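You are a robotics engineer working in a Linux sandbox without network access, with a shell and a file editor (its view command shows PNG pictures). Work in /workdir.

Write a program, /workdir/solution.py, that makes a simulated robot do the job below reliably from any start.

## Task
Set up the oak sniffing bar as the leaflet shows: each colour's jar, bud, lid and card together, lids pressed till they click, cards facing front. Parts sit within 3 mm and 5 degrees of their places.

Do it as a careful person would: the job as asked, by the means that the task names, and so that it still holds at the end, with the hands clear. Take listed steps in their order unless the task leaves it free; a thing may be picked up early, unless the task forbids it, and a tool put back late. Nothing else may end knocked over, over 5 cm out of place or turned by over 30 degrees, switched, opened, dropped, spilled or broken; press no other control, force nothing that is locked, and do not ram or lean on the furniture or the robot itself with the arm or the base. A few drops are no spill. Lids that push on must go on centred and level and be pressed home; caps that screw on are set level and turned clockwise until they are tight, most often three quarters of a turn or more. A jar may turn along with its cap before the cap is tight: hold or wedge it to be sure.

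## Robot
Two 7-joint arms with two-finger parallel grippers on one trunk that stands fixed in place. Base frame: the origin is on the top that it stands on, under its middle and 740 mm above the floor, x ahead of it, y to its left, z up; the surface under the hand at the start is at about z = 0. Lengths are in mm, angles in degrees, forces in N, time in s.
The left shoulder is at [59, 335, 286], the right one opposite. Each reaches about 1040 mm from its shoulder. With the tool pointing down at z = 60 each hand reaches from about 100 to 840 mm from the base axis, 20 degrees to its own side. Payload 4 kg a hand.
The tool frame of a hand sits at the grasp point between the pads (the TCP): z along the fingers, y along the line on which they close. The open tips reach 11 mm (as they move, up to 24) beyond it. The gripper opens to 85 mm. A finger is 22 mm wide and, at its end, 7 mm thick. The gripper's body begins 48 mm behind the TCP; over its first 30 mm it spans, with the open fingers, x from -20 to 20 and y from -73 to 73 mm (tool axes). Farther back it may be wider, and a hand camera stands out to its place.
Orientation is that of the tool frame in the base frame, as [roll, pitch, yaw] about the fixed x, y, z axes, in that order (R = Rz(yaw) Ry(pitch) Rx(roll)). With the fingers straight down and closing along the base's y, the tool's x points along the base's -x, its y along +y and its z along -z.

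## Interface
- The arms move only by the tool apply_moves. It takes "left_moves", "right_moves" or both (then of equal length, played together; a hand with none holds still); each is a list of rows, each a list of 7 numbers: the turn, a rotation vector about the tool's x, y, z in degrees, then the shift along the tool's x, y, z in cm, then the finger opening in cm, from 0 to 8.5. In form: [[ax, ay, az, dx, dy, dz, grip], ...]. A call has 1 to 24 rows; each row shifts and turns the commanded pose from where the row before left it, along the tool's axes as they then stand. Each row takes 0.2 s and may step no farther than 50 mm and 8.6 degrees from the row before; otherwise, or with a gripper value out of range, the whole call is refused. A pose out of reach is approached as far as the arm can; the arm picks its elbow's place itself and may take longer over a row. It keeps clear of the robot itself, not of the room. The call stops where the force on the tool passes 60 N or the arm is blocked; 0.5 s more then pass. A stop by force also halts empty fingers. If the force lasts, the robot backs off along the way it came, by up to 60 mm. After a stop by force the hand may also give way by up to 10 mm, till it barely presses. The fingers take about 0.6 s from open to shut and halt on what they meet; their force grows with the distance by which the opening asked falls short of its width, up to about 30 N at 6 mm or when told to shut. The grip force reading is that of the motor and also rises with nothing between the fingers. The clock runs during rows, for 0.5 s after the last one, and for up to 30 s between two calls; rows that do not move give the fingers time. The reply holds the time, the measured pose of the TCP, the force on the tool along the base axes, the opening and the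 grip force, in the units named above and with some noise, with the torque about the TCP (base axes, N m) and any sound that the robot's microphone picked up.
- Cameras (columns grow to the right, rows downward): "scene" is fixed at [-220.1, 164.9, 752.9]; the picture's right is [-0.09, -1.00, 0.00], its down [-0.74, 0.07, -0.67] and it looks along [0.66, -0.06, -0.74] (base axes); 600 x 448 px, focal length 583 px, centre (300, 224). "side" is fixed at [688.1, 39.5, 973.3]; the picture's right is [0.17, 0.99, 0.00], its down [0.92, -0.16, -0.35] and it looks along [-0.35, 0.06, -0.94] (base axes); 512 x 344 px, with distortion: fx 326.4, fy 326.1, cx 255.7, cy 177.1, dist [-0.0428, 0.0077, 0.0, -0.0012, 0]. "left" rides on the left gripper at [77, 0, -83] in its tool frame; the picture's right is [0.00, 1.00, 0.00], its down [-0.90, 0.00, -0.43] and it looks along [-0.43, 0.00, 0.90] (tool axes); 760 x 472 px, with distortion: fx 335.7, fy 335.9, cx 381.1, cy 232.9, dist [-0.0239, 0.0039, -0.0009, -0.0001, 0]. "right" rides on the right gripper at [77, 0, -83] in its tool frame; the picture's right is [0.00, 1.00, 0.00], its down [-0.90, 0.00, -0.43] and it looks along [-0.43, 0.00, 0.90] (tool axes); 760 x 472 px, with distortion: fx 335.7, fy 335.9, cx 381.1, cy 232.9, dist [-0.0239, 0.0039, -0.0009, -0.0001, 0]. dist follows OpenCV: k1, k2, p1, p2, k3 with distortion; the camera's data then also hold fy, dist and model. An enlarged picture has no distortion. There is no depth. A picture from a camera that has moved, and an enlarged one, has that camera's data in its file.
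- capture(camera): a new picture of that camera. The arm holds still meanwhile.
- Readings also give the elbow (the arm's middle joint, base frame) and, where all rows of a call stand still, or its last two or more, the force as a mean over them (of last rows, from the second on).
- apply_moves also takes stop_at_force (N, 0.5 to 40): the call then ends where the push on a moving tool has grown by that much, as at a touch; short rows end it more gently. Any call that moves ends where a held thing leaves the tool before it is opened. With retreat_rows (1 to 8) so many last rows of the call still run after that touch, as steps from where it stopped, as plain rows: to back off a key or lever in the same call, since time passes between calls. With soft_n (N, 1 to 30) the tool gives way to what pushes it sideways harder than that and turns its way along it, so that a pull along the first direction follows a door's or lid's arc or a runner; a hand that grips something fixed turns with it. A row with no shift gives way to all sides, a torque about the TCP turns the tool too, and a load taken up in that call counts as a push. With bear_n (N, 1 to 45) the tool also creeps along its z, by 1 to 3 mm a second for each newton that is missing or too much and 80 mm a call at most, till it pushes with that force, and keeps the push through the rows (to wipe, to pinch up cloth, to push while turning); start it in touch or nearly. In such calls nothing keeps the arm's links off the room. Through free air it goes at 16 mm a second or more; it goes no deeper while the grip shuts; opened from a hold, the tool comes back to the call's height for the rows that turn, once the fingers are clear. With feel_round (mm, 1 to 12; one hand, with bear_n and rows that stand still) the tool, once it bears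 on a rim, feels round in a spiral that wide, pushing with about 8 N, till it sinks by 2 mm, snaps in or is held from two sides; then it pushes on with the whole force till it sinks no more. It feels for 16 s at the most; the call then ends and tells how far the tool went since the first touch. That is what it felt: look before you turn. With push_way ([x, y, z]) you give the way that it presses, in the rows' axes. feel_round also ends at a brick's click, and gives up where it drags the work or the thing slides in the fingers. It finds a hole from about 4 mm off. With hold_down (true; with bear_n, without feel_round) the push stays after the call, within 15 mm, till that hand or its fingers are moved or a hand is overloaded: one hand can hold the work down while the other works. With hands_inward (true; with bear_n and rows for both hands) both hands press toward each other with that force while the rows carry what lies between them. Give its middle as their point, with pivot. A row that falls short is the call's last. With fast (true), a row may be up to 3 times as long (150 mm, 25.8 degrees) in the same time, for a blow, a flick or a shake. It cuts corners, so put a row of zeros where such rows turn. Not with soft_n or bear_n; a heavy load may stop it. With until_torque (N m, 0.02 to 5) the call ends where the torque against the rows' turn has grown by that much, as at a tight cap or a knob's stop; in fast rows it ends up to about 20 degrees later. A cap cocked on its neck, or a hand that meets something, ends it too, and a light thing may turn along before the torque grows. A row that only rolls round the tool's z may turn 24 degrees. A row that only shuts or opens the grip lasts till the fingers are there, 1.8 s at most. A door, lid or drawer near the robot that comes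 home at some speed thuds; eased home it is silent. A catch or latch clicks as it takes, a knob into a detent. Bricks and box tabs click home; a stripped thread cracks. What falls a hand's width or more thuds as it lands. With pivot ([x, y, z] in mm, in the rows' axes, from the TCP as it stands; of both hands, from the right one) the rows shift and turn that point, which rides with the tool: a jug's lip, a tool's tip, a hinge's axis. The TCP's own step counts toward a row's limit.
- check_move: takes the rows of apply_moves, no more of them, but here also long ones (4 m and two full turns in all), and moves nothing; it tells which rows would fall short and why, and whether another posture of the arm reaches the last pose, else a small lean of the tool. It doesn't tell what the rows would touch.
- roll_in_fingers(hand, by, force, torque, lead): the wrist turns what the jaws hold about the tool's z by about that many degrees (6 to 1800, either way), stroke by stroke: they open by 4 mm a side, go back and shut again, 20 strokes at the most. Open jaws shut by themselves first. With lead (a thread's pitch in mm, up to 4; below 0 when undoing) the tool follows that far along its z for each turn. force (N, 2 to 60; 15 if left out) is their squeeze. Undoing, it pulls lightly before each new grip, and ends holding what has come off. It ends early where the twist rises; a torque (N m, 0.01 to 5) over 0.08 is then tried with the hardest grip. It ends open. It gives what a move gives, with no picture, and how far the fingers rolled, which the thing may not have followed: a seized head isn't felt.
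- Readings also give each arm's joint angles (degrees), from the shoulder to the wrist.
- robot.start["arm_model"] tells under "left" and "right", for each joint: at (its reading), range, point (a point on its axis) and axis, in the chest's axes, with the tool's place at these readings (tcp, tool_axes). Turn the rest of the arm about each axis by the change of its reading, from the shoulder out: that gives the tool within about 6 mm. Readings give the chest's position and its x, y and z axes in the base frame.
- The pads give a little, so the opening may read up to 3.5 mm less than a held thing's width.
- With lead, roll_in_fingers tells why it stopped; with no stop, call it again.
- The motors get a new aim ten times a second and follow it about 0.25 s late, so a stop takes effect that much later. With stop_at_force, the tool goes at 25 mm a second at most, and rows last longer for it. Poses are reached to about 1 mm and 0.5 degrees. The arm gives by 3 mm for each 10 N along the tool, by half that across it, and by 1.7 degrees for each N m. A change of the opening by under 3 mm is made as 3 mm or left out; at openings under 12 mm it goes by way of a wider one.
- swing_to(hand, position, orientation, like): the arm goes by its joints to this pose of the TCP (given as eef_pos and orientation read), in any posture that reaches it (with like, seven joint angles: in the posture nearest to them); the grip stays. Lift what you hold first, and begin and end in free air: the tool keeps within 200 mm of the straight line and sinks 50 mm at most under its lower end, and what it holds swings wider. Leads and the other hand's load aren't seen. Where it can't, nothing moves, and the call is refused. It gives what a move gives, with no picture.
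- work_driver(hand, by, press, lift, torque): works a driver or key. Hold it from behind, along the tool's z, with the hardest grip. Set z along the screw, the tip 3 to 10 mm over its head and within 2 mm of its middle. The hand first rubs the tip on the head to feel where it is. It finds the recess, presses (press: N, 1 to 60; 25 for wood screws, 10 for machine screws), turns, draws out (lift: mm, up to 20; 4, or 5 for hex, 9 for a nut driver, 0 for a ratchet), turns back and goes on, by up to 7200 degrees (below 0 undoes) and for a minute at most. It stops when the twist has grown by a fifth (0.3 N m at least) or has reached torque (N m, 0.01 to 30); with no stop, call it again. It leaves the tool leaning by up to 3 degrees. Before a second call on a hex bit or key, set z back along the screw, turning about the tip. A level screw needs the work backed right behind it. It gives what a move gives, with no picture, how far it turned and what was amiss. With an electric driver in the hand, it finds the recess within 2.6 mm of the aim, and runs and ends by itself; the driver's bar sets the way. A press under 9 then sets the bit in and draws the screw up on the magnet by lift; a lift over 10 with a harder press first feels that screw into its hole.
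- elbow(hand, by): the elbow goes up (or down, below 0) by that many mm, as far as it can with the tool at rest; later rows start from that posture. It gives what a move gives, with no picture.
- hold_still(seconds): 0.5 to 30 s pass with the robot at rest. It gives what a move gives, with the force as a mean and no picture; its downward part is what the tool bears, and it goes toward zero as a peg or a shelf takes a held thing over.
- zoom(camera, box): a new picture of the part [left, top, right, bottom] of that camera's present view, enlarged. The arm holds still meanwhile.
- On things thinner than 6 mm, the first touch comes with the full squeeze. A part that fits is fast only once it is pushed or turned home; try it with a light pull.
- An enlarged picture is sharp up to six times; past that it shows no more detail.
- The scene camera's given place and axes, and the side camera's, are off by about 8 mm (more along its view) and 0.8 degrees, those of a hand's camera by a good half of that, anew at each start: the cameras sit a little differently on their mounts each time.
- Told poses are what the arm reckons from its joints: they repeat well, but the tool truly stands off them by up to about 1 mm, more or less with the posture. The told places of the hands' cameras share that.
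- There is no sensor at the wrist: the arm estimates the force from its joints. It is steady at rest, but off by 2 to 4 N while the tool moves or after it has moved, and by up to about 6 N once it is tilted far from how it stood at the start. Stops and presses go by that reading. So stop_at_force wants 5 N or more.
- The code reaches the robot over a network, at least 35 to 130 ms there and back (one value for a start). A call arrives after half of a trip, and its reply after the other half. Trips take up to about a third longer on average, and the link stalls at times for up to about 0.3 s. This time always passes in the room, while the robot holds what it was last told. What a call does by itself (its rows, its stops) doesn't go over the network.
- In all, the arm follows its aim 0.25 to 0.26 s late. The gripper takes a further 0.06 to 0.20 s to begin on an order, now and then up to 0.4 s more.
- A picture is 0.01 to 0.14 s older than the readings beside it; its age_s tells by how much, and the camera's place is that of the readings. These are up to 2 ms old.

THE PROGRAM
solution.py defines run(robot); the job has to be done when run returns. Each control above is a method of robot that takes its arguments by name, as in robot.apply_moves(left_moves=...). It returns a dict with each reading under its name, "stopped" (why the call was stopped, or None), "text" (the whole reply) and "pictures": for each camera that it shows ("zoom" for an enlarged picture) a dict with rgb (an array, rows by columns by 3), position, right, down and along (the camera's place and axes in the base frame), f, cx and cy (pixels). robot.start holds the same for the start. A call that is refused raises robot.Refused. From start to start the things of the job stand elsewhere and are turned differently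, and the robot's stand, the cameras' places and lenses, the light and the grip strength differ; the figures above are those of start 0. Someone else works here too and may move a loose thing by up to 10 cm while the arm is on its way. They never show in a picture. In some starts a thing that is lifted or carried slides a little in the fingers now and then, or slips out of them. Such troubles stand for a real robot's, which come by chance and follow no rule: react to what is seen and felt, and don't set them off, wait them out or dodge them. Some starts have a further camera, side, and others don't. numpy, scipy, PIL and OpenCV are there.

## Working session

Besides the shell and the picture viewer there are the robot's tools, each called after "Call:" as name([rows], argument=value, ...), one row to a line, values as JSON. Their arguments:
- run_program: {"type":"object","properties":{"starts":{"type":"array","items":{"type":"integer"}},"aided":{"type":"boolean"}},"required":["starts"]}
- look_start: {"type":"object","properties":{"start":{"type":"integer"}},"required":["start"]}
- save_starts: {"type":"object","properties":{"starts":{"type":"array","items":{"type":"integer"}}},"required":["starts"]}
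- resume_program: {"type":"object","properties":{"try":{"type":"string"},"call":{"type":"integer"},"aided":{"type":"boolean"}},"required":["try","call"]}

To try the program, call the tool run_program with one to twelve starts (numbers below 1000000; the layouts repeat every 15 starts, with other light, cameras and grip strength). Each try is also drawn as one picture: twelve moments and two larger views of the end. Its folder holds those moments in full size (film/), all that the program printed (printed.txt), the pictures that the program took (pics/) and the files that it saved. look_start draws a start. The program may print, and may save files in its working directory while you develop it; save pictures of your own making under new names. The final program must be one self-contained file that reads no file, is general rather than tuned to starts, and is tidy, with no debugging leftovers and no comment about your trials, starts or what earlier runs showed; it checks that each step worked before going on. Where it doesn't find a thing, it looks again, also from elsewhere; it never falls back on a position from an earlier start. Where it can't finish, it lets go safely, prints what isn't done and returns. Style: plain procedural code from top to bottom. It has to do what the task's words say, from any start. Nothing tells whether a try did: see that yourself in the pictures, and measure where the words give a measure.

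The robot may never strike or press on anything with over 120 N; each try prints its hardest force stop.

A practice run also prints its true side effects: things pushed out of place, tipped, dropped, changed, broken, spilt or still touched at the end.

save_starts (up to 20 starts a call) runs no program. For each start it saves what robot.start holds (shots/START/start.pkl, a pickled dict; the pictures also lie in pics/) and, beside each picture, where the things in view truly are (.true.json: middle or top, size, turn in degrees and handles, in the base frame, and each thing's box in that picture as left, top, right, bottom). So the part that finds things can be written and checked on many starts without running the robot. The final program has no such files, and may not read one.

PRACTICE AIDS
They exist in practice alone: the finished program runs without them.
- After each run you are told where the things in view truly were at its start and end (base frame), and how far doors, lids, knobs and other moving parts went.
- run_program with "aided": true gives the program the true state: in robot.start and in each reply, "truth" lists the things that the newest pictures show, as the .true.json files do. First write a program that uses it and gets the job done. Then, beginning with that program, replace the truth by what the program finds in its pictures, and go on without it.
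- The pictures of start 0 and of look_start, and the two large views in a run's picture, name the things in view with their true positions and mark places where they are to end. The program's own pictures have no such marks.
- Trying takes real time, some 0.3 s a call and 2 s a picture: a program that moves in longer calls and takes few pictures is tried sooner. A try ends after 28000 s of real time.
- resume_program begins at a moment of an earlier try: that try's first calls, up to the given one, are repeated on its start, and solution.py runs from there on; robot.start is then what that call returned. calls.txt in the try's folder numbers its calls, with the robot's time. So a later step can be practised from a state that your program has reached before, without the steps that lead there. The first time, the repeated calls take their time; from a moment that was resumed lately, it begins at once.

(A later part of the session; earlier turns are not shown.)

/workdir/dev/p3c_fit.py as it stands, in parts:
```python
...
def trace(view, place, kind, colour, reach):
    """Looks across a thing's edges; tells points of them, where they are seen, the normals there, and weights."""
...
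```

Call:
run_program(starts=[15,16,17,19,20,21,22,27], aided=true)

```text
start 15: the program ran to its end; ended at 1871 s after 1477 calls; force stops 0; side effects: none; picture: runs/062_start15/film.png
truly, at the start (base frame, mm): oak jar bar middle [427.0, 78.0, 14.0], turned -153.0 degrees; green sniffing jar middle [426.0, 439.0, 26.0], turned -171.0 degrees; green bud middle [125.0, 28.0, 14.0], turned -36.0 degrees; green name card middle [247.0, -126.0, 63.0], turned -124.0 degrees; orange sniffing jar middle [540.0, 270.0, 26.0], turned -126.0 degrees; orange bud middle [167.0, 114.0, 14.0], turned -22.0 degrees; orange name card middle [279.0, -147.0, 63.0], turned -124.0 degrees; purple sniffing jar middle [398.0, 336.0, 26.0], turned -161.0 degrees; purple bud middle [146.0, 71.0, 14.0], turned -8.0 degrees; purple name card middle [216.0, -105.0, 63.0], turned -124.0 degrees; green lens lid middle [660.0, 173.0, 8.0], turned -133.0 degrees; orange lens lid middle [514.0, 365.0, 8.0], turned -129.0 degrees; purple lens lid middle [743.0, 212.0, 8.0], turned -165.0 degrees; leaflet middle [572.0, -139.0, 133.0], turned -139.0 degrees; card holder middle [246.0, -125.0, 13.0], turned -124.0 degrees
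truly, at the end (base frame, mm): oak jar bar middle [427.0, 78.0, 14.0], turned -153.0 degrees; green sniffing jar middle [508.0, 128.0, 41.0], turned -99.0 degrees; green bud middle [108.0, 39.0, 14.0], turned -27.0 degrees; green name card middle [532.0, 84.0, 73.0], turned -153.0 degrees; orange sniffing jar middle [423.0, 85.0, 41.0], turned 22.0 degrees; orange bud middle [170.0, 113.0, 14.0], turned 1.0 degrees; orange name card middle [447.0, 39.0, 73.0], turned -153.0 degrees; purple sniffing jar middle [338.0, 42.0, 41.0], turned -85.0 degrees; purple bud middle [142.0, 67.0, 14.0], turned -4.0 degrees; purple name card middle [361.0, -5.0, 73.0], turned -153.0 degrees; green lens lid middle [660.0, 173.0, 8.0], turned -133.0 degrees; orange lens lid middle [514.0, 365.0, 8.0], turned -129.0 degrees; purple lens lid middle [743.0, 212.0, 8.0], turned -165.0 degrees
is not seen in its jar
bud g 394,-99,-30 y-54 t0 g4.1 a11.1 f1.2 p0 f0.0 NOT SEEN
TROUBLE 783 set_up bud green the grip missed
bud g 395,-101,-30 y-59 t0 g4.2 a9.5 f0.3 p-9 NOT SEEN
TROUBLE 843 set_up bud green the grip missed
bud g 398,-102,-30 y-53 t1 g4.2 a9.5 f1.0 p19 NOT SEEN
bud o 212,-142,-30 y-26 t0 g4.2 a9.5 f1.0 p19 NOT SEEN
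bud o 214,-140,-30 y-25 t0 g4.1 a10.8 f1.3 p0 f0.0 NOT SEEN
TROUBLE 928 set_up bud orange it is not seen in its jar
bud o 214,-140,-30 y-25 t0 g4.1 a10.8 f1.3 p0 f0.0 NOT SEEN
bud o 213,-140,-30 y-26 t0 g4.3 a10.2 f1.7 p0 f0.2 NOT SEEN
TROUBLE 1004 set_up bud orange it is not seen in its jar
bud o 213,-140,-30 y-26 t0 g4.3 a10.2 f1.7 p0 f0.2 NOT SEEN
bud p 161,-113,-30 y-35 t0 g4.3 a10.2 f1.7 p0 f0.2 NOT SEEN
bud p 162,-112,-30 y-35 t0 g4.2 a11.8 f1.4 p-10 f0.0 NOT SEEN
TROUBLE 1070 set_up bud purple it is not seen in its jar
bud p 162,-112,-30 y-35 t0 g4.2 a11.8 f1.4 p-10 f0.0 NOT SEEN
bud p 163,-112,-30 y-31 t0 g4.3 a10.6 f1.4 p-10 f0.1 NOT SEEN
TROUBLE 1147 set_up bud purple it is not seen in its jar
bud p 163,-112,-30 y-31 t0 g4.3 a10.6 f1.4 p-10 f0.1 NOT SEEN
  CARD? card green straighten 1277 False lean 1.25 yaw -3.4 n 86 1,2,0 y0 t1
  CARD? card green straighten 1290 False lean 1.39 yaw -4.2 n 85 1,2,0 y0 t1
  CARD? card orange straighten 1306 False lean -3.74 yaw -1.0 n 33 -0,2,0 y0 t2
  CARD? card orange straighten 1319 False lean -3.65 yaw 0.1 n 30 1,1,0 y0 t1
  MOVED 1332 orange name card by 5 z72 t5
  MOVED 1344 orange name card by 9 z72 t5
  CARD? card orange straighten 1355 False lean -3.71 yaw -1.4 n 32 1,1,0 y0 t1
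  MOVED 1366 orange name card by 4 z72 t5
  CARD? card orange straighten 1396 False lean 1.36 yaw -2.0 n 74 1,1,0 y0 t1
  MOVED 1421 orange name card by 9 z72 t5
  MOVED 1432 orange name card by 6 z73 t1
  CARD? card orange straighten 1432 False lean -3.83 yaw -0.0 n 32 -0,2,0 y0 t1
  MOVED 1443 orange name card by 6 z72 t5
  MOVED 1454 orange name card by 6 z73 t1
  CARD? card orange straighten 1454 False lean -3.58 yaw -0.0 n 32 -0,2,0 y0 t1
Not done: the green bud (last trouble: it is not seen in its jar)
Not done: the orange bud (last trouble: it is not seen in its jar)
Not done: the purple bud (last trouble: it is not seen in its jar)
Not done: the green lid (last trouble: it is not seen in its jar)
Not done: the orange lid (last trouble: it is not seen in its jar)
Not done: the purple lid (last trouble: it is not seen in its jar)
g1.2 oo1.6 pp1.5 ggg0.1 oooooooooooooo1.5 p1.8 g0.2 
1477 1870.6

start 16: the program ran to its end; ended at 1793 s after 1217 calls; force stops 0; side effects: none; picture: runs/062_start16/film.png
truly, at the start (base frame, mm): oak jar bar middle [340.0, -18.0, 14.0], turned -20.0 degrees; green sniffing jar middle [48.0, 102.0, 26.0], turned -55.0 degrees; green bud middle [416.0, -390.0, 14.0], turned 56.0 degrees; green name card middle [544.0, -236.0, 63.0], turned -75.0 degrees; orange sniffing jar middle [146.0, 86.0, 26.0], turned -26.0 degrees; orange bud middle [328.0, -351.0, 14.0], turned 70.0 degrees; orange name card middle [580.0, -227.0, 63.0], turned -75.0 degrees; purple sniffing jar middle [130.0, -114.0, 26.0], turned -61.0 degrees; purple bud middle [372.0, -371.0, 14.0], turned 84.0 degrees; purple name card middle [507.0, -246.0, 63.0], turned -75.0 degrees; green lens lid middle [205.0, 165.0, 8.0],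 turned -62.0 degrees; orange lens lid middle [112.0, 182.0, 8.0], turned -45.0 degrees; purple lens lid middle [184.0, 311.0, 8.0], turned -40.0 degrees; leaflet middle [510.0, 179.0, 133.0], turned -50.0 degrees; card holder middle [542.0, -237.0, 13.0], turned -75.0 degrees; sample tray middle [372.0, -371.0, 4.0], turned -24.0 degrees
truly, at the end (base frame, mm): oak jar bar middle [340.0, -18.0, 14.0], turned -20.0 degrees; green sniffing jar middle [247.0, 7.0, 41.0], turned 31.0 degrees; green bud middle [245.0, 8.0, 45.0], turned 160.0 degrees; green name card middle [264.0, 55.0, 73.0], turned -20.0 degrees; orange sniffing jar middle [338.0, -25.0, 41.0], turned 3.0 degrees; orange bud middle [336.0, -25.0, 45.0], turned 161.0 degrees; orange name card middle [355.0, 23.0, 73.0], turned -20.0 degrees; purple sniffing jar middle [429.0, -58.0, 41.0], turned 58.0 degrees; purple bud middle [426.0, -57.0, 45.0], turned 167.0 degrees; purple name card middle [502.0, -248.0, 63.0], turned -75.0 degrees; green lens lid middle [247.0, 7.0, 69.0], turned -81.0 degrees; orange lens lid middle [338.0, -25.0, 69.0], turned 161.0 degrees; purple lens lid middle [429.0, -58.0, 69.0], turned -42.0 degrees
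  survey jar orange [-9. -3.  0. 26.]
  MOVED 108 orange sniffing jar by 71 z26 t0
TROUBLE 108 set_up jar orange it is not where it was
bud g -2,-1,1 y0 t0 g3.8 a10.4 f2.1 p0 f1.8 
bud o -1,-1,1 y0 t0 g4.2 a11.0 f1.5 p0 f0.9 
bud p -1,-1,1 y2 t0 g4.0 a11.5 f1.2 p0 f1.1 
  blocked 500 card 8.1
  blocked 509 card 8.3
  blocked 516 card 9.0
  blocked 525 card 8.9
  blocked 540 card 9.4
TROUBLE 541 set_up card purple it does not go in
TROUBLE 636 set_up card purple no view shows the cards
TROUBLE 708 set_up card purple no view shows the cards
TROUBLE 780 set_up card purple no view shows the cards
TROUBLE 852 set_up card purple no view shows the cards
TROUBLE 906 set_up card purple the arm fell short of its goal
TROUBLE 993 set_up card purple no view shows the cards
TROUBLE 1065 set_up card purple no view shows the cards
TROUBLE 1138 set_up card purple no view shows the cards
TROUBLE 1210 set_up card purple no view shows the cards
Not done: the purple card (last trouble: no view shows the cards)
g1.1 o1.3 g1.1 
1217 1793.2

start 17: the program ran to its end; ended at 798 s after 627 calls; force stops 0; side effects: none; picture: runs/062_start17/film.png
truly, at the start (base frame, mm): oak jar bar middle [354.0, -40.0, 14.0], turned -24.0 degrees; green sniffing jar middle [17.0, 147.0, 26.0], turned -73.0 degrees; green bud middle [490.0, -410.0, 14.0], turned -3.0 degrees; green name card middle [572.0, -171.0, 63.0], turned -51.0 degrees; orange sniffing jar middle [135.0, 88.0, 26.0], turned -44.0 degrees; orange bud middle [477.0, -315.0, 14.0], turned 11.0 degrees; orange name card middle [601.0, -147.0, 63.0], turned -51.0 degrees; purple sniffing jar middle [86.0, -65.0, 26.0], turned -77.0 degrees; purple bud middle [483.0, -362.0, 14.0], turned 25.0 degrees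; purple name card middle [542.0, -195.0, 63.0], turned -51.0 degrees; green lens lid middle [215.0, 190.0, 8.0], turned -72.0 degrees; orange lens lid middle [93.0, 190.0, 8.0], turned -38.0 degrees; purple lens lid middle [294.0, 261.0, 8.0], turned -67.0 degrees; leaflet middle [554.0, 116.0, 133.0], turned -44.0 degrees; card holder middle [571.0, -172.0, 13.0], turned -51.0 degrees; sample tray middle [483.0, -362.0, 4.0], turned -83.0 degrees
truly, at the end (base frame, mm): oak jar bar middle [354.0, -40.0, 14.0], turned -24.0 degrees; green sniffing jar middle [263.0, -7.0, 41.0], turned 157.0 degrees; green bud middle [262.0, -6.0, 45.0], turned 150.0 degrees; green name card middle [285.0, 38.0, 73.0], turned -25.0 degrees; orange sniffing jar middle [351.0, -47.0, 41.0], turned 158.0 degrees; orange bud middle [352.0, -47.0, 45.0], turned 157.0 degrees; orange name card middle [372.0, -1.0, 73.0], turned -24.0 degrees; purple sniffing jar middle [438.0, -86.0, 41.0], turned -26.0 degrees; purple bud middle [440.0, -86.0, 45.0], turned -25.0 degrees; purple name card middle [460.0, -40.0, 73.0], turned -24.0 degrees; green lens lid middle [263.0, -7.0, 69.0], turned -176.0 degrees; orange lens lid middle [351.0, -47.0, 69.0], turned -46.0 degrees; purple lens lid middle [438.0, -86.0, 69.0], turned -76.0 degrees
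bud g -1,2,0 y-6 t0 g4.1 a11.2 f1.2 p-9 f1.2 
bud o 1,1,0 y1 t0 g4.0 a10.6 f1.5 p0 f1.5 
bud p 1,-0,0 y-1 t0 g4.3 a10.4 f1.4 p0 f0.8 
  CARD? card green straighten 480 False lean -4.17 yaw -0.5 n 49 1,2,0 y0 t1
  CARD? card green straighten 504 False lean -3.83 yaw -0.9 n 45 -0,2,0 y0 t2
  CARD? card green straighten 532 False lean -1.90 yaw -1.2 n 50 1,2,0 y0 t2
  MOVED 543 green name card by 5 z72 t5
  MOVED 554 green name card by 5 z73 t1
  CARD? card green straighten 554 False lean 1.20 yaw -3.4 n 78 1,2,0 y0 t1
  CARD? card green straighten 592 False lean -1.26 yaw -2.3 n 47 1,2,0 y0 t2
g1.3 o1.1 p1.3 gggggggggggg1.3 o1.1 p1.4 
627 797.5

start 19: the program ran to its end; ended at 1051 s after 908 calls; force stops 0; side effects: none; picture: runs/062_start19/film.png
truly, at the start (base frame, mm): oak jar bar middle [343.0, -86.0, 14.0], turned -39.0 degrees; green sniffing jar middle [40.0, 129.0, 26.0], turned -5.0 degrees; green bud middle [453.0, -451.0, 14.0], turned 39.0 degrees; green name card middle [514.0, -233.0, 63.0], turned -52.0 degrees; orange sniffing jar middle [195.0, 110.0, 26.0], turned -53.0 degrees; orange bud middle [381.0, -388.0, 14.0], turned 53.0 degrees; orange name card middle [544.0, -210.0, 63.0], turned -52.0 degrees; purple sniffing jar middle [109.0, 2.0, 26.0], turned -68.0 degrees; purple bud middle [417.0, -420.0, 14.0], turned 67.0 degrees; purple name card middle [484.0, -256.0, 63.0], turned -52.0 degrees; green lens lid middle [299.0, 180.0, 8.0], turned -68.0 degrees; orange lens lid middle [129.0, 158.0, 8.0], turned -45.0 degrees; purple lens lid middle [181.0, 226.0, 8.0], turned -70.0 degrees; leaflet middle [602.0, 49.0, 133.0], turned -53.0 degrees; card holder middle [513.0, -234.0, 13.0], turned -52.0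 degrees; sample tray middle [417.0, -420.0, 4.0], turned -41.0 degrees
truly, at the end (base frame, mm): oak jar bar middle [343.0, -86.0, 14.0], turned -39.0 degrees; green sniffing jar middle [263.0, -31.0, 41.0], turned -103.0 degrees; green bud middle [263.0, -30.0, 45.0], turned 142.0 degrees; green name card middle [294.0, 7.0, 73.0], turned -39.0 degrees; orange sniffing jar middle [339.0, -92.0, 41.0], turned -167.0 degrees; orange bud middle [338.0, -92.0, 45.0], turned 141.0 degrees; orange name card middle [370.0, -52.0, 73.0], turned -39.0 degrees; purple sniffing jar middle [414.0, -152.0, 41.0], turned -77.0 degrees; purple bud middle [413.0, -152.0, 45.0], turned 143.0 degrees; purple name card middle [445.0, -112.0, 73.0], turned -39.0 degrees; green lens lid middle [263.0, -31.0, 69.0], turned -62.0 degrees; orange lens lid middle [339.0, -92.0, 69.0], turned -84.0 degrees; purple lens lid middle [414.0, -152.0, 69.0], turned -123.0 degrees
  survey jar orange [-10.  -3.   0.  53.]
bud g 1,0,0 y1 t0 g4.0 a11.2 f1.3 p0 f1.5 
bud o -1,-0,0 y0 t0 g4.0 a11.5 f2.3 p0 f1.3 
bud p -0,-1,0 y2 t0 g3.9 a11.4 f1.4 p0 f1.1 
  CARD? card green straighten 506 False lean 1.22 yaw -3.8 n 85 -0,1,0 y0 t1
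  CARD? card green straighten 517 False lean 1.21 yaw -3.1 n 85 -0,1,0 y0 t1
  MOVED 529 green name card by 6 z72 t5
  MOVED 544 green name card by 8 z72 t5
  CARD? card green straighten 557 False lean 1.27 yaw -3.4 n 90 -0,1,0 y0 t1
  MOVED 568 green name card by 5 z72 t5
  MOVED 580 green name card by 5 z73 t1
  CARD? card green straighten 580 False lean 1.08 yaw -2.8 n 92 -0,1,0 y0 t1
  CARD? card green straighten 591 False lean 1.38 yaw -3.2 n 80 0,1,0 y0 t1
  MOVED 620 green name card by 4 z73 t1
  CARD? card green straighten 620 False lean 1.39 yaw -2.5 n 77 1,1,0 y1 t1
  CARD? card green straighten 631 False lean 1.32 yaw -2.6 n 90 1,1,0 y0 t1
  MOVED 642 green name card by 4 z72 t5
  MOVED 653 green name card by 4 z73 t1
  CARD? card green straighten 653 False lean 1.14 yaw -2.0 n 71 1,1,0 y0 t1
  CARD? card green straighten 664 False lean 1.06 yaw -2.2 n 76 1,1,0 y0 t1
  MOVED 679 green name card by 4 z72 t5
TROUBLE 689 straighten green it does not stay upright
  CARD? card green straighten 702 False lean 1.38 yaw -2.9 n 77 0,1,0 y0 t1
  CARD? card green straighten 715 False lean -3.73 yaw 1.8 n 40 0,1,0 y0 t2
  MOVED 742 green name card by 4 z73 t1
  CARD? card green straighten 742 False lean 0.85 yaw -3.5 n 77 -0,1,0 y0 t1
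  CARD? card green straighten 753 False lean 0.65 yaw -5.2 n 64 -0,1,0 y0 t1
  CARD? card green straighten 789 False lean 1.51 yaw -3.2 n 78 -0,1,0 y0 t1
  MOVED 815 green name card by 4 z73 t0
  CARD? card purple straighten 823 False lean -3.78 yaw 3.6 n 52 -0,2,0 y0 t1
  CARD? card orange straighten 842 False lean 2.54 yaw 0.5 n 103 -0,3,0 y0 t2
  CARD? card purple straighten 858 False lean -3.38 yaw -0.6 n 54 0,3,0 y0 t2
  CARD? card purple straighten 870 False lean -3.49 yaw -0.7 n 46 0,3,0 y0 t2
g1.1 o1.3 p1.0 gggggggggggggggo1.9 p1.1 gggggggggg-0.1 o2.4 pp1.5 g0.1 oo1.2 pppp1.1 g0.0 o1.2 
908 1050.8

start 20: the program ran to its end; ended at 1864 s after 1671 calls; force stops 0; side effects: none; picture: runs/062_start20/film.png
truly, at the start (base frame, mm): oak jar bar middle [322.0, -47.0, 14.0], turned -56.0 degrees; green sniffing jar middle [20.0, 129.0, 26.0], turned -65.0 degrees; green bud middle [326.0, -326.0, 14.0], turned 74.0 degrees; green name card middle [527.0, -223.0, 63.0], turned -58.0 degrees; orange sniffing jar middle [172.0, 96.0, 26.0], turned -53.0 degrees; orange bud middle [231.0, -316.0, 14.0], turned 88.0 degrees; orange name card middle [560.0, -203.0, 63.0], turned -58.0 degrees; purple sniffing jar middle [72.0, -127.0, 26.0], turned -48.0 degrees; purple bud middle [279.0, -321.0, 14.0], turned 102.0 degrees; purple name card middle [495.0, -244.0, 63.0], turned -58.0 degrees; green lens lid middle [258.0, 179.0, 8.0], turned -44.0 degrees; orange lens lid middle [86.0, 202.0, 8.0], turned -66.0 degrees; purple lens lid middle [178.0, 244.0, 8.0], turned -28.0 degrees; leaflet middle [606.0, 100.0, 133.0], turned -47.0 degrees; sample tray middle [279.0, -321.0, 4.0], turned -6.0 degrees; card holder middle [526.0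, -224.0, 13.0], turned -58.0 degrees
truly, at the end (base frame, mm): oak jar bar middle [322.0, -47.0, 14.0], turned -56.0 degrees; green sniffing jar middle [261.0, 27.0, 41.0], turned -120.0 degrees; green bud middle [260.0, 28.0, 45.0], turned 125.0 degrees; green name card middle [303.0, 57.0, 73.0], turned -55.0 degrees; orange sniffing jar middle [316.0, -52.0, 41.0], turned -61.0 degrees; orange bud middle [315.0, -52.0, 45.0], turned 129.0 degrees; orange name card middle [358.0, -23.0, 73.0], turned -56.0 degrees; purple sniffing jar middle [370.0, -131.0, 41.0], turned 17.0 degrees; purple bud middle [370.0, -131.0, 45.0], turned 125.0 degrees; purple name card middle [413.0, -102.0, 73.0], turned -56.0 degrees; green lens lid middle [261.0, 27.0, 69.0], turned -85.0 degrees; orange lens lid middle [316.0, -52.0, 69.0], turned 29.0 degrees; purple lens lid middle [370.0, -131.0, 69.0], turned -23.0 degrees
 1,1,0 y1 t1
  MOVED 1011 green name card by 8 z72 t5
  MOVED 1025 green name card by 6 z73 t1
  CARD? card green straighten 1025 False lean 0.80 yaw -2.5 n 81 1,1,0 y1 t1
  CARD? card green straighten 1038 False lean -1.31 yaw -1.9 n 44 -0,1,0 y0 t2
TROUBLE 1064 straighten green it does not stay upright
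  CARD? card orange straighten 1069 False lean -1.18 yaw -1.9 n 37 -1,2,0 y0 t2
  CARD? card orange straighten 1081 False lean -3.72 yaw 0.1 n 57 1,2,0 y0 t2
  CARD? card orange straighten 1134 False lean 0.89 yaw -1.8 n 85 -1,1,0 y1 t1
  CARD? card orange straighten 1145 False lean -1.60 yaw -2.0 n 36 -1,2,0 y0 t2
  CARD? card orange straighten 1173 False lean 1.15 yaw -2.0 n 77 0,1,0 y0 t1
  CARD? card green straighten 1228 False lean 0.82 yaw -2.8 n 81 1,1,0 y0 t1
  CARD? card green straighten 1262 False lean -3.90 yaw 0.4 n 41 -0,1,0 y0 t2
  CARD? card green straighten 1274 False lean -4.24 yaw 0.3 n 44 -0,1,0 y0 t1
  CARD? card green straighten 1286 False lean 1.00 yaw -3.6 n 84 -1,0,0 y1 t1
  CARD? card green straighten 1299 False lean -1.47 yaw -1.9 n 49 -1,0,0 y0 t1
  MOVED 1313 green name card by 4 z72 t5
  CARD? card green straighten 1340 False lean -1.47 yaw -2.4 n 42 -1,0,0 y0 t1
TROUBLE 1375 straighten green it does not stay upright
  MOVED 1380 green name card by 8 z72 t5
  MOVED 1418 green name card by 8 z72 t5
  MOVED 1429 green name card by 8 z72 t5
  MOVED 1443 green name card by 8 z72 t5
  CARD? card green straighten 1467 False lean -1.78 yaw -1.8 n 48 -1,0,0 y0 t1
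  CARD? card green straighten 1480 False lean 1.05 yaw -3.8 n 89 1,1,0 y0 t1
  MOVED 1506 green name card by 8 z72 t5
  MOVED 1519 green name card by 9 z72 t5
  CARD? card green straighten 1563 False lean -4.24 yaw -0.3 n 46 1,1,0 y0 t1
  MOVED 1574 green name card by 6 z72 t5
TROUBLE 1586 straighten green it does not stay upright
  MOVED 1591 green name card by 6 z73 t1
  CARD? card orange straighten 1591 False lean 1.62 yaw -4.3 n 82 1,2,0 y0 t2
  CARD? card orange straighten 1602 False lean 1.11 yaw -1.5 n 77 0,1,0 y0 t1
  MOVED 1613 orange name card by 6 z72 t5
  MOVED 1626 orange name card by 6 z73 t1
  CARD? card purple straighten 1630 False lean 2.56 yaw 0.6 n 106 0,3,0 y0 t2
Not done: the green card (last trouble: it does not stay upright)
Not done: the orange card (last trouble: it does not stay upright)
gg1.1 oo1.9 pp1.5 ggg0.0 oo1.4 p1.5 gggggggggggggggoo1.2 p1.8 gggggggggggggggoooooooooo1.3 p2.4 gggggggggggggggo1.3 pp1.9 gggggggggggggggoooo1.1 pppp1.7 
1670 1864.1

start 21: the program ran to its end; ended at 2376 s after 2082 calls; force stops 0; side effects: none; picture: runs/062_start21/film.png
truly, at the start (base frame, mm): oak jar bar middle [342.0, -66.0, 14.0], turned -50.0 degrees; green sniffing jar middle [16.0, 133.0, 26.0], turned -60.0 degrees; green bud middle [423.0, -354.0, 14.0], turned 38.0 degrees; green name card middle [567.0, -270.0, 63.0], turned -58.0 degrees; orange sniffing jar middle [141.0, 97.0, 26.0], turned -78.0 degrees; orange bud middle [352.0, -290.0, 14.0], turned 52.0 degrees; orange name card middle [599.0, -249.0, 63.0], turned -58.0 degrees; purple sniffing jar middle [77.0, -125.0, 26.0], turned -6.0 degrees; purple bud middle [387.0, -322.0, 14.0], turned 66.0 degrees; purple name card middle [535.0, -290.0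, 63.0], turned -58.0 degrees; green lens lid middle [303.0, 240.0, 8.0], turned -63.0 degrees; orange lens lid middle [213.0, 181.0, 8.0], turned -69.0 degrees; purple lens lid middle [182.0, 319.0, 8.0], turned -29.0 degrees; leaflet middle [550.0, 85.0, 133.0], turned -36.0 degrees; card holder middle [566.0, -270.0, 13.0], turned -58.0 degrees; sample tray middle [387.0, -322.0, 4.0], turned -42.0 degrees
truly, at the end (base frame, mm): oak jar bar middle [342.0, -66.0, 14.0], turned -50.0 degrees; green sniffing jar middle [274.0, 2.0, 41.0], turned -95.0 degrees; green bud middle [274.0, 2.0, 45.0], turned 130.0 degrees; green name card middle [312.0, 35.0, 73.0], turned -50.0 degrees; orange sniffing jar middle [336.0, -71.0, 41.0], turned -156.0 degrees; orange bud middle [337.0, -73.0, 45.0], turned 130.0 degrees; orange name card middle [375.0, -39.0, 73.0], turned -50.0 degrees; purple sniffing jar middle [398.0, -145.0, 41.0], turned -11.0 degrees; purple bud middle [398.0, -143.0, 45.0], turned 130.0 degrees; purple name card middle [437.0, -112.0, 73.0], turned -50.0 degrees; green lens lid middle [274.0, 2.0, 69.0], turned -83.0 degrees; orange lens lid middle [336.0, -71.0, 69.0], turned -164.0 degrees; purple lens lid middle [398.0, -145.0, 69.0], turned -79.0 degrees
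n straighten 1545 False lean 1.17 yaw -3.3 n 86 -0,1,0 y0 t1
  CARD? card green straighten 1557 False lean 1.16 yaw -4.1 n 74 -1,1,0 y0 t2
  CARD? card green straighten 1569 False lean 1.62 yaw -3.3 n 80 1,1,0 y0 t1
  MOVED 1591 green name card by 4 z73 t1
  CARD? card green straighten 1591 False lean 1.24 yaw -1.6 n 80 -0,1,0 y0 t1
  MOVED 1604 green name card by 4 z72 t5
  MOVED 1619 green name card by 5 z73 t0
  CARD? card orange straighten 1623 False lean 2.19 yaw -2.1 n 64 0,2,0 y0 t2
  CARD? card orange straighten 1635 False lean -3.31 yaw -0.2 n 52 0,2,0 y0 t2
  MOVED 1646 orange name card by 6 z72 t5
  MOVED 1657 orange name card by 6 z73 t1
  CARD? card orange straighten 1657 False lean -3.27 yaw 0.1 n 55 -0,1,0 y0 t1
  CARD? card orange straighten 1671 False lean -3.68 yaw 0.3 n 53 0,2,0 y0 t2
  CARD? card orange straighten 1709 False lean -3.59 yaw -0.0 n 60 0,2,0 y0 t2
  CARD? card orange straighten 1751 False lean -3.21 yaw -0.7 n 45 -0,1,0 y0 t2
  CARD? card purple straighten 1766 False lean -3.56 yaw 1.8 n 55 0,1,0 y0 t1
  CARD? card purple straighten 1800 False lean -2.54 yaw -1.4 n 47 -0,0,0 y0 t1
  CARD? card purple straighten 1812 False lean -3.02 yaw 2.0 n 46 -0,2,0 y0 t2
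  CARD? card purple straighten 1838 False lean -2.45 yaw -0.4 n 42 -1,1,0 y0 t1
  CARD? card purple straighten 1849 False lean -3.19 yaw 1.0 n 57 -0,2,0 y0 t2
  CARD? card purple straighten 1883 False lean -3.39 yaw 2.4 n 47 -1,1,0 y0 t1
  CARD? card purple straighten 1905 False lean -1.99 yaw -0.4 n 45 0,1,0 y0 t2
  CARD? card purple straighten 1919 False lean -1.80 yaw -1.8 n 46 0,1,0 y0 t2
  CARD? card orange straighten 1942 False lean 1.23 yaw -2.2 n 62 -0,1,0 y0 t1
  CARD? card orange straighten 1969 False lean 1.49 yaw -2.2 n 67 1,1,0 y0 t1
  CARD? card purple straighten 1984 False lean -3.49 yaw 1.8 n 57 0,1,0 y0 t1
  CARD? card purple straighten 1995 False lean -3.01 yaw 0.8 n 58 0,1,0 y0 t2
  CARD? card purple straighten 2018 False lean -1.83 yaw -2.0 n 47 -0,2,0 y0 t2
  CARD? card purple straighten 2029 False lean -2.21 yaw -0.6 n 52 -0,2,0 y0 t1
  CARD? card purple straighten 2040 False lean -3.61 yaw 3.1 n 50 0,1,0 y0 t1
Not done: the green card (last trouble: it does not stay upright)
Not done: the orange card (last trouble: it does not stay upright)
gg2.0 ooo1.2 ppppppp1.7 gggggggggggggggoooooooooooooooppppp1.5 ggggg1.3 ooooooooooooooopp2.3 gggggggg1.5 ooo1.5 ppp1.6 gggggggggggg0.2 oooooooooooo1.2 ppppppppppppppp1.3 g0.3 oooo1.4 ppppppppp1.5 
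2082 2376.1

start 22: the program ran to its end; ended at 1218 s after 1073 calls; force stops 0; side effects: none; picture: runs/062_start22/film.png
truly, at the start (base frame, mm): oak jar bar middle [442.0, 55.0, 14.0], turned -76.0 degrees; green sniffing jar middle [206.0, 356.0, 26.0], turned -114.0 degrees; green bud middle [259.0, -323.0, 14.0], turned -6.0 degrees; green name card middle [500.0, -216.0, 63.0], turned -76.0 degrees; orange sniffing jar middle [403.0, 293.0, 26.0], turned -96.0 degrees; orange bud middle [252.0, -228.0, 14.0], turned 8.0 degrees; orange name card middle [537.0, -207.0, 63.0], turned -76.0 degrees; purple sniffing jar middle [292.0, 244.0, 26.0], turned -84.0 degrees; purple bud middle [255.0, -275.0, 14.0], turned 22.0 degrees; purple name card middle [463.0, -225.0, 63.0], turned -76.0 degrees; green lens lid middle [491.0, 287.0, 8.0], turned -85.0 degrees; orange lens lid middle [348.0, 370.0, 8.0], turned -76.0 degrees; purple lens lid middle [552.0, 377.0, 8.0], turned -113.0 degrees; card holder middle [499.0, -216.0, 13.0], turned -76.0 degrees; leaflet middle [695.0, 92.0, 133.0], turned -87.0 degrees; sample tray middle [255.0, -276.0, 4.0], turned -86.0 degrees
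truly, at the end (base frame, mm): oak jar bar middle [442.0, 55.0, 14.0], turned -76.0 degrees; green sniffing jar middle [411.0, 148.0, 41.0], turned 157.0 degrees; green bud middle [411.0, 149.0, 45.0], turned -74.0 degrees; green name card middle [459.0, 159.0, 73.0], turned -76.0 degrees; orange sniffing jar middle [435.0, 54.0, 41.0], turned -127.0 degrees; orange bud middle [436.0, 54.0, 45.0], turned 103.0 degrees; orange name card middle [482.0, 65.0, 73.0], turned -76.0 degrees; purple sniffing jar middle [458.0, -40.0, 41.0], turned -145.0 degrees; purple bud middle [457.0, -39.0, 45.0], turned 103.0 degrees; purple name card middle [505.0, -27.0, 73.0], turned -76.0 degrees; green lens lid middle [411.0, 148.0, 69.0], turned -146.0 degrees; orange lens lid middle [435.0, 54.0, 69.0], turned -134.0 degrees; purple lens lid middle [458.0, -40.0, 69.0], turned -148.0 degrees; stock carton middle [400.0, -670.0, 45.0], turned -93.0 degrees
jar g -1,0,0 y-70 t0 99 REDO
TROUBLE 99 set_up jar green it is not seen in its seat
bud g -2,0,0 y2 t0 g3.7 a10.2 f1.8 p19 f1.1 
bud o 0,1,0 y-1 t0 g3.9 a11.4 f1.4 p-9 f1.2 
bud p -2,-1,0 y-1 t0 g4.1 a11.2 f1.8 p-9 f1.9 
  unwind 454 insert left
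TROUBLE 455 set_up lid purple swing_to was refused: it found no way there; nothing moved
  unwind 499 look_down left
  CARD? card orange straighten 597 False lean -4.55 yaw 0.6 n 42 -1,1,0 y0 t1
TROUBLE 765 set_up card orange it does not stay upright
  MOVED 880 orange name card by 5 z73 t0
  CARD? card purple straighten 884 False lean -4.28 yaw -0.4 n 43 0,1,0 y-1 t1
  CARD? card green straighten 901 False lean 2.59 yaw -0.3 n 102 -0,3,0 y0 t2
  MOVED 925 green name card by 5 z73 t0
  CARD? card purple straighten 933 False lean -4.24 yaw 0.2 n 40 0,1,0 y0 t1
  CARD? card purple straighten 978 False lean -4.47 yaw 0.3 n 39 0,1,0 y0 t1
  CARD? card purple straighten 1039 False lean -2.84 yaw 0.2 n 56 1,-1,0 y0 t0
g1.4 oooooooooooooooppppp1.4 g2.2 ooo0.1 pp1.5 ggg0.1 o0.1 pppppppppppp0.3 g0.1 o0.1 
1072 1217.9

start 27: the program ran to its end; ended at 1454 s after 1132 calls; force stops 1, the hardest at 60 N; side effects: none; picture: runs/062_start27/film.png
truly, at the start (base frame, mm): oak jar bar middle [361.0, -114.0, 14.0], turned -36.0 degrees; green sniffing jar middle [79.0, -85.0, 26.0], turned -8.0 degrees; green bud middle [543.0, -400.0, 14.0], turned 29.0 degrees; green name card middle [594.0, -282.0, 63.0], turned -48.0 degrees; orange sniffing jar middle [185.0, 56.0, 26.0], turned -37.0 degrees; orange bud middle [483.0, -325.0, 14.0], turned 43.0 degrees; orange name card middle [623.0, -257.0, 63.0], turned -48.0 degrees; purple sniffing jar middle [154.0, -33.0, 26.0], turned -39.0 degrees; purple bud middle [513.0, -362.0, 14.0], turned 57.0 degrees; purple name card middle [566.0, -307.0, 63.0], turned -48.0 degrees; green lens lid middle [265.0, 129.0, 8.0], turned -40.0 degrees; orange lens lid middle [66.0, 112.0, 8.0], turned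 -43.0 degrees; purple lens lid middle [134.0, 160.0, 8.0], turned -63.0 degrees; leaflet middle [588.0, 43.0, 133.0], turned -55.0 degrees; sample tray middle [513.0, -363.0, 4.0], turned -51.0 degrees; card holder middle [594.0, -283.0, 13.0], turned -48.0 degrees
truly, at the end (base frame, mm): oak jar bar middle [361.0, -114.0, 14.0], turned -36.0 degrees; green sniffing jar middle [280.0, -63.0, 41.0], turned 15.0 degrees; green bud middle [281.0, -63.0, 45.0], turned 144.0 degrees; green name card middle [309.0, -21.0, 73.0], turned -36.0 degrees; orange sniffing jar middle [357.0, -120.0, 41.0], turned -12.0 degrees; orange bud middle [550.0, -330.0, 10.0], turned -58.0 degrees; orange name card middle [385.0, -80.0, 73.0], turned -36.0 degrees; purple sniffing jar middle [434.0, -176.0, 41.0], turned -135.0 degrees; purple bud middle [432.0, -177.0, 45.0], turned 149.0 degrees; purple name card middle [463.0, -137.0, 73.0], turned -36.0 degrees; green lens lid middle [280.0, -63.0, 69.0], turned -76.0 degrees; orange lens lid middle [66.0, 112.0, 8.0], turned -43.0 degrees; purple lens lid middle [434.0, -176.0, 69.0], turned -84.0 degrees
orange sniffing jar by 80 z26 t0
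  blocked 173 jar 14.1
TROUBLE 232 set_up bud green the grip missed
  MOVED 237 green bud by 10 z14 t0
bud g 407,-126,-30 y55 t0 g3.9 a9.5 f0.3 p-9 NOT SEEN
bud g -1,0,1 y0 t0 g4.0 a10.5 f1.7 p0 f1.6 
TROUBLE 349 set_up bud orange the grip missed
  MOVED 354 orange bud by 5 z14 t0
bud o 226,-86,-30 y69 t0 g3.9 a9.5 f0.1 p9 NOT SEEN
TROUBLE 411 set_up bud orange the grip missed
  MOVED 416 orange bud by 9 z14 t0
bud o 231,-79,-30 y50 t0 g3.8 a9.5 f0.1 p-10 NOT SEEN
TROUBLE 475 set_up bud orange the grip missed
  MOVED 481 orange bud by 5 z14 t0
bud p -1,-2,1 y5 t0 g3.8 a11.2 f1.2 p-10 f1.0 
bud o 236,-77,-30 y32 t0 g3.8 a11.2 f1.2 p-10 f1.0 NOT SEEN
  !! stopped 567 stopped in row 4 (right hand): the force on the tool passed its limit 
TROUBLE 590 set_up bud orange the grip missed
  MOVED 596 orange bud by 49 z10 t0
bud o 280,-56,-34 y-22 t0 g2.3 a9.5 f0.1 p-9 NOT SEEN
TROUBLE 599 set_up bud orange no hand finds a clear way there
bud o 280,-56,-34 y-22 t0  NOT SEEN
  CARD? card orange straighten 773 False lean -4.32 yaw -0.1 n 65 -0,1,0 y0 t1
  CARD? card orange straighten 784 False lean -4.08 yaw -0.1 n 64 -1,2,0 y0 t1
  CARD? card orange straighten 808 False lean -3.90 yaw -0.2 n 50 -1,2,0 y0 t1
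  CARD? card orange straighten 823 False lean -4.28 yaw -0.1 n 59 -1,2,0 y0 t1
  CARD? card orange straighten 849 False lean -4.10 yaw -0.1 n 62 -1,2,0 y0 t1
  CARD? card orange straighten 862 False lean -4.35 yaw -0.1 n 56 -1,2,0 y0 t1
  CARD? card orange straighten 889 False lean -4.29 yaw -0.2 n 61 -0,1,0 y0 t1
  CARD? card orange straighten 900 False lean -4.42 yaw -0.0 n 64 -1,2,0 y0 t1
  CARD? card orange straighten 934 False lean -4.31 yaw -0.1 n 56 -0,1,0 y0 t1
TROUBLE 955 set_up card orange it does not stay upright
  CARD? card purple straighten 1007 False lean -3.55 yaw 0.7 n 47 -1,1,0 y0 t1
  CARD? card orange straighten 1039 False lean -3.99 yaw -0.1 n 52 -1,2,0 y0 t1
  MOVED 1062 orange name card by 4 z73 t1
  CARD? card orange straighten 1062 False lean -4.52 yaw -0.3 n 57 -0,1,0 y0 t1
  CARD? card orange straighten 1073 False lean -4.15 yaw 1.0 n 43 -1,2,0 y0 t1
  CARD? card orange straighten 1098 False lean -4.47 yaw -0.3 n 60 -1,2,0 y0 t1
  CARD? card orange straighten 1111 False lean -4.34 yaw -0.2 n 53 -1,2,0 y0 t1
Not done: the orange bud (last trouble: it does not stay upright)
Not done: the orange lid (last trouble: it does not stay upright)
gg1.6 oooooooooooooooppp0.1 g2.1 ooooooooo0.1 p0.1 g2.4 
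1132 1454.2
```

```bash
cd /workdir; grep -v "CARD\|MOVED.*card" runs/062_start15/printed.txt | head -24 | cut -c1-110; python - <<'EOF'
import re
for run in ('062_start15','062_start27','062_start16','062_start19'):
    print(run)
    seq=[];n=0
    for l in open(f'/workdir/runs/{run}/trace.txt'):
        m=re.search(r'gap ([\d.]+)/([\d.]+) ask ([\d.]+)',l)
        if 'set_opening<pinch' in l:
            if float(m[3])<20: seq.append('%s/%s'%(m[1],m[2]))
        elif seq:
            if n<4: print(l.split()[0],' '.join(seq[-14:]),'| then',m[1],m[2],l.split(']')[-1].strip()[:50])
            n+=1; seq=[]
EOF
```

```text
  survey jar orange [ -4.  -8.   0. 126.]
  unwind 178 insert left
TROUBLE 235 set_up bud green the grip missed
  MOVED 241 green bud by 10 z14 t0
  MOVED 241 sample tray by 4 z4 t0
bud g 392,-94,-30 y-71 t0 g3.9 a9.5 f0.6 p-9 NOT SEEN
TROUBLE 301 set_up bud green the grip missed
bud g 392,-96,-30 y-70 t0 g4.1 a9.5 f0.1 p20 NOT SEEN
TROUBLE 360 set_up bud green the grip missed
  MOVED 366 green bud by 4 z14 t1
TROUBLE 403 set_up bud orange the grip missed
  MOVED 411 orange bud by 9 z14 t0
bud o 223,-147,-30 y-36 t0 g4.2 a9.5 f0.1 p-10 NOT SEEN
TROUBLE 467 set_up bud orange the grip missed
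  MOVED 472 orange bud by 8 z14 t0
bud o 216,-143,-30 y-35 t0 g4.0 a9.5 f0.4 p0 NOT SEEN
TROUBLE 536 set_up bud orange the grip missed
  MOVED 541 orange bud by 6 z14 t0
bud p 161,-112,-30 y-34 t0 g4.2 a10.4 f1.7 p0 f0.0 NOT SEEN
TROUBLE 600 set_up bud purple it is not seen in its jar
bud p 161,-112,-30 y-34 t0 g4.2 a10.4 f1.7 p0 f0.0 NOT SEEN
bud p 161,-111,-30 y-33 t0 g4.0 a11.0 f1.4 p0 f0.0 NOT SEEN
TROUBLE 661 set_up bud purple it is not seen in its jar
bud p 161,-111,-30 y-33 t0 g4.0 a11.0 f1.4 p0 f0.0 NOT SEEN
062_start15
236 10.8/0.4 10.8/0.3 10.8/0.2 10.8/0.1 10.8/0.1 10.8/0.0 10.8/0.0 10.0/0.2 10.0/0.6 9.5/0.0 9.5/0.4 9.2/0.6 9.5/0.0 9.5/0.6 | then 27.2 0.1 
302 11.5/0.1 10.8/0.3 10.8/0.5 10.8/0.0 10.8/0.0 10.8/0.0 10.8/0.0 10.8/0.0 9.5/0.0 10.5/0.1 9.2/0.2 10.0/0.1 10.0/0.0 10.0/0.1 | then 28.0 0.0 
361 10.8/0.5 11.2/1.1 10.8/0.1 11.2/0.3 11.2/0.0 10.5/0.8 10.5/0.8 10.8/0.5 10.8/0.4 9.5/0.4 9.2/0.2 10.0/0.1 10.0/0.1 10.0/0.1 | then 28.0 0.0 
404 11.5/0.1 10.8/0.5 10.8/0.1 10.8/0.7 10.8/0.6 10.8/0.0 10.0/0.5 10.0/0.2 10.0/0.3 10.0/0.0 10.5/0.1 10.5/0.1 10.0/0.1 8.5/0.1 | then 26.5 0.0 
062_start27
233 11.5/0.2 10.8/0.3 10.8/0.6 10.8/0.1 10.8/0.3 10.8/0.0 10.1/0.0 10.4/0.1 10.4/0.7 10.4/0.0 10.4/0.0 10.4/0.0 8.6/0.0 9.7/0.3 | then 27.7 0.1 
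295 12.2/0.0 11.5/0.1 11.5/0.1 11.5/0.1 11.5/0.0 11.5/0.1 11.5/0.0 11.2/0.4 11.2/0.1 11.2/0.0 11.2/0.0 10.8/0.9 10.8/0.8 11.2/1.7 | then 10.8 1.1 
350 11.2/0.2 11.2/0.0 11.2/0.0 10.4/0.1 10.4/0.1 10.4/0.0 10.4/0.2 10.4/0.1 10.4/0.1 10.4/0.1 9.4/0.0 10.1/0.1 10.1/0.1 10.1/0.1 | then 28.1 0.0 
412 11.2/0.3 11.2/0.3 11.2/0.1 10.4/0.1 10.8/0.3 10.8/0.0 10.8/0.0 10.8/0.1 9.7/0.0 10.4/0.0 8.6/0.1 10.1/0.1 10.1/0.6 10.1/0.1 | then 28.1 0.1 
062_start16
202 12.4/0.1 12.4/0.1 11.2/0.1 11.2/0.0 11.2/0.0 11.2/0.0 11.2/0.1 11.2/0.1 11.2/0.1 11.2/0.0 10.8/1.1 10.8/0.2 10.8/0.1 10.4/2.1 | then 10.4 1.3 
249 12.0/0.1 12.0/0.0 12.0/0.1 12.0/0.1 12.0/0.1 12.0/0.1 12.0/0.1 12.0/0.1 12.0/0.1 11.2/0.9 11.6/0.7 11.6/0.1 11.6/0.6 11.2/1.5 | then 11.2 0.6 
295 13.2/0.0 13.2/0.1 13.2/0.0 12.8/0.0 12.8/0.0 12.0/0.0 12.0/0.1 12.0/0.3 12.0/0.0 12.0/0.0 12.0/0.1 12.0/0.1 12.0/0.1 11.6/1.2 | then 11.6 1.1 
062_start19
183 12.8/0.0 12.8/0.0 12.8/0.1 12.8/0.1 12.8/0.1 12.8/0.0 12.1/1.1 12.1/0.3 12.1/0.1 12.1/0.0 11.6/0.7 12.1/0.5 12.1/0.0 11.6/1.3 | then 11.6 1.9 
233 13.6/0.0 13.6/0.1 12.4/0.1 12.4/0.0 12.4/0.2 12.4/0.1 12.4/0.1 12.1/0.2 12.1/0.2 12.1/0.1 12.4/0.1 12.1/0.9 12.1/0.6 11.6/2.3 | then 11.6 1.1 
285 12.4/0.1 12.4/0.2 12.4/0.0 12.4/0.0 12.8/0.1 12.8/0.1 12.8/0.1 11.6/0.0 11.6/0.1 11.6/0.0 12.1/0.0 12.1/0.0 12.1/0.0 11.6/1.4 | then 11.6 1.5 
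```

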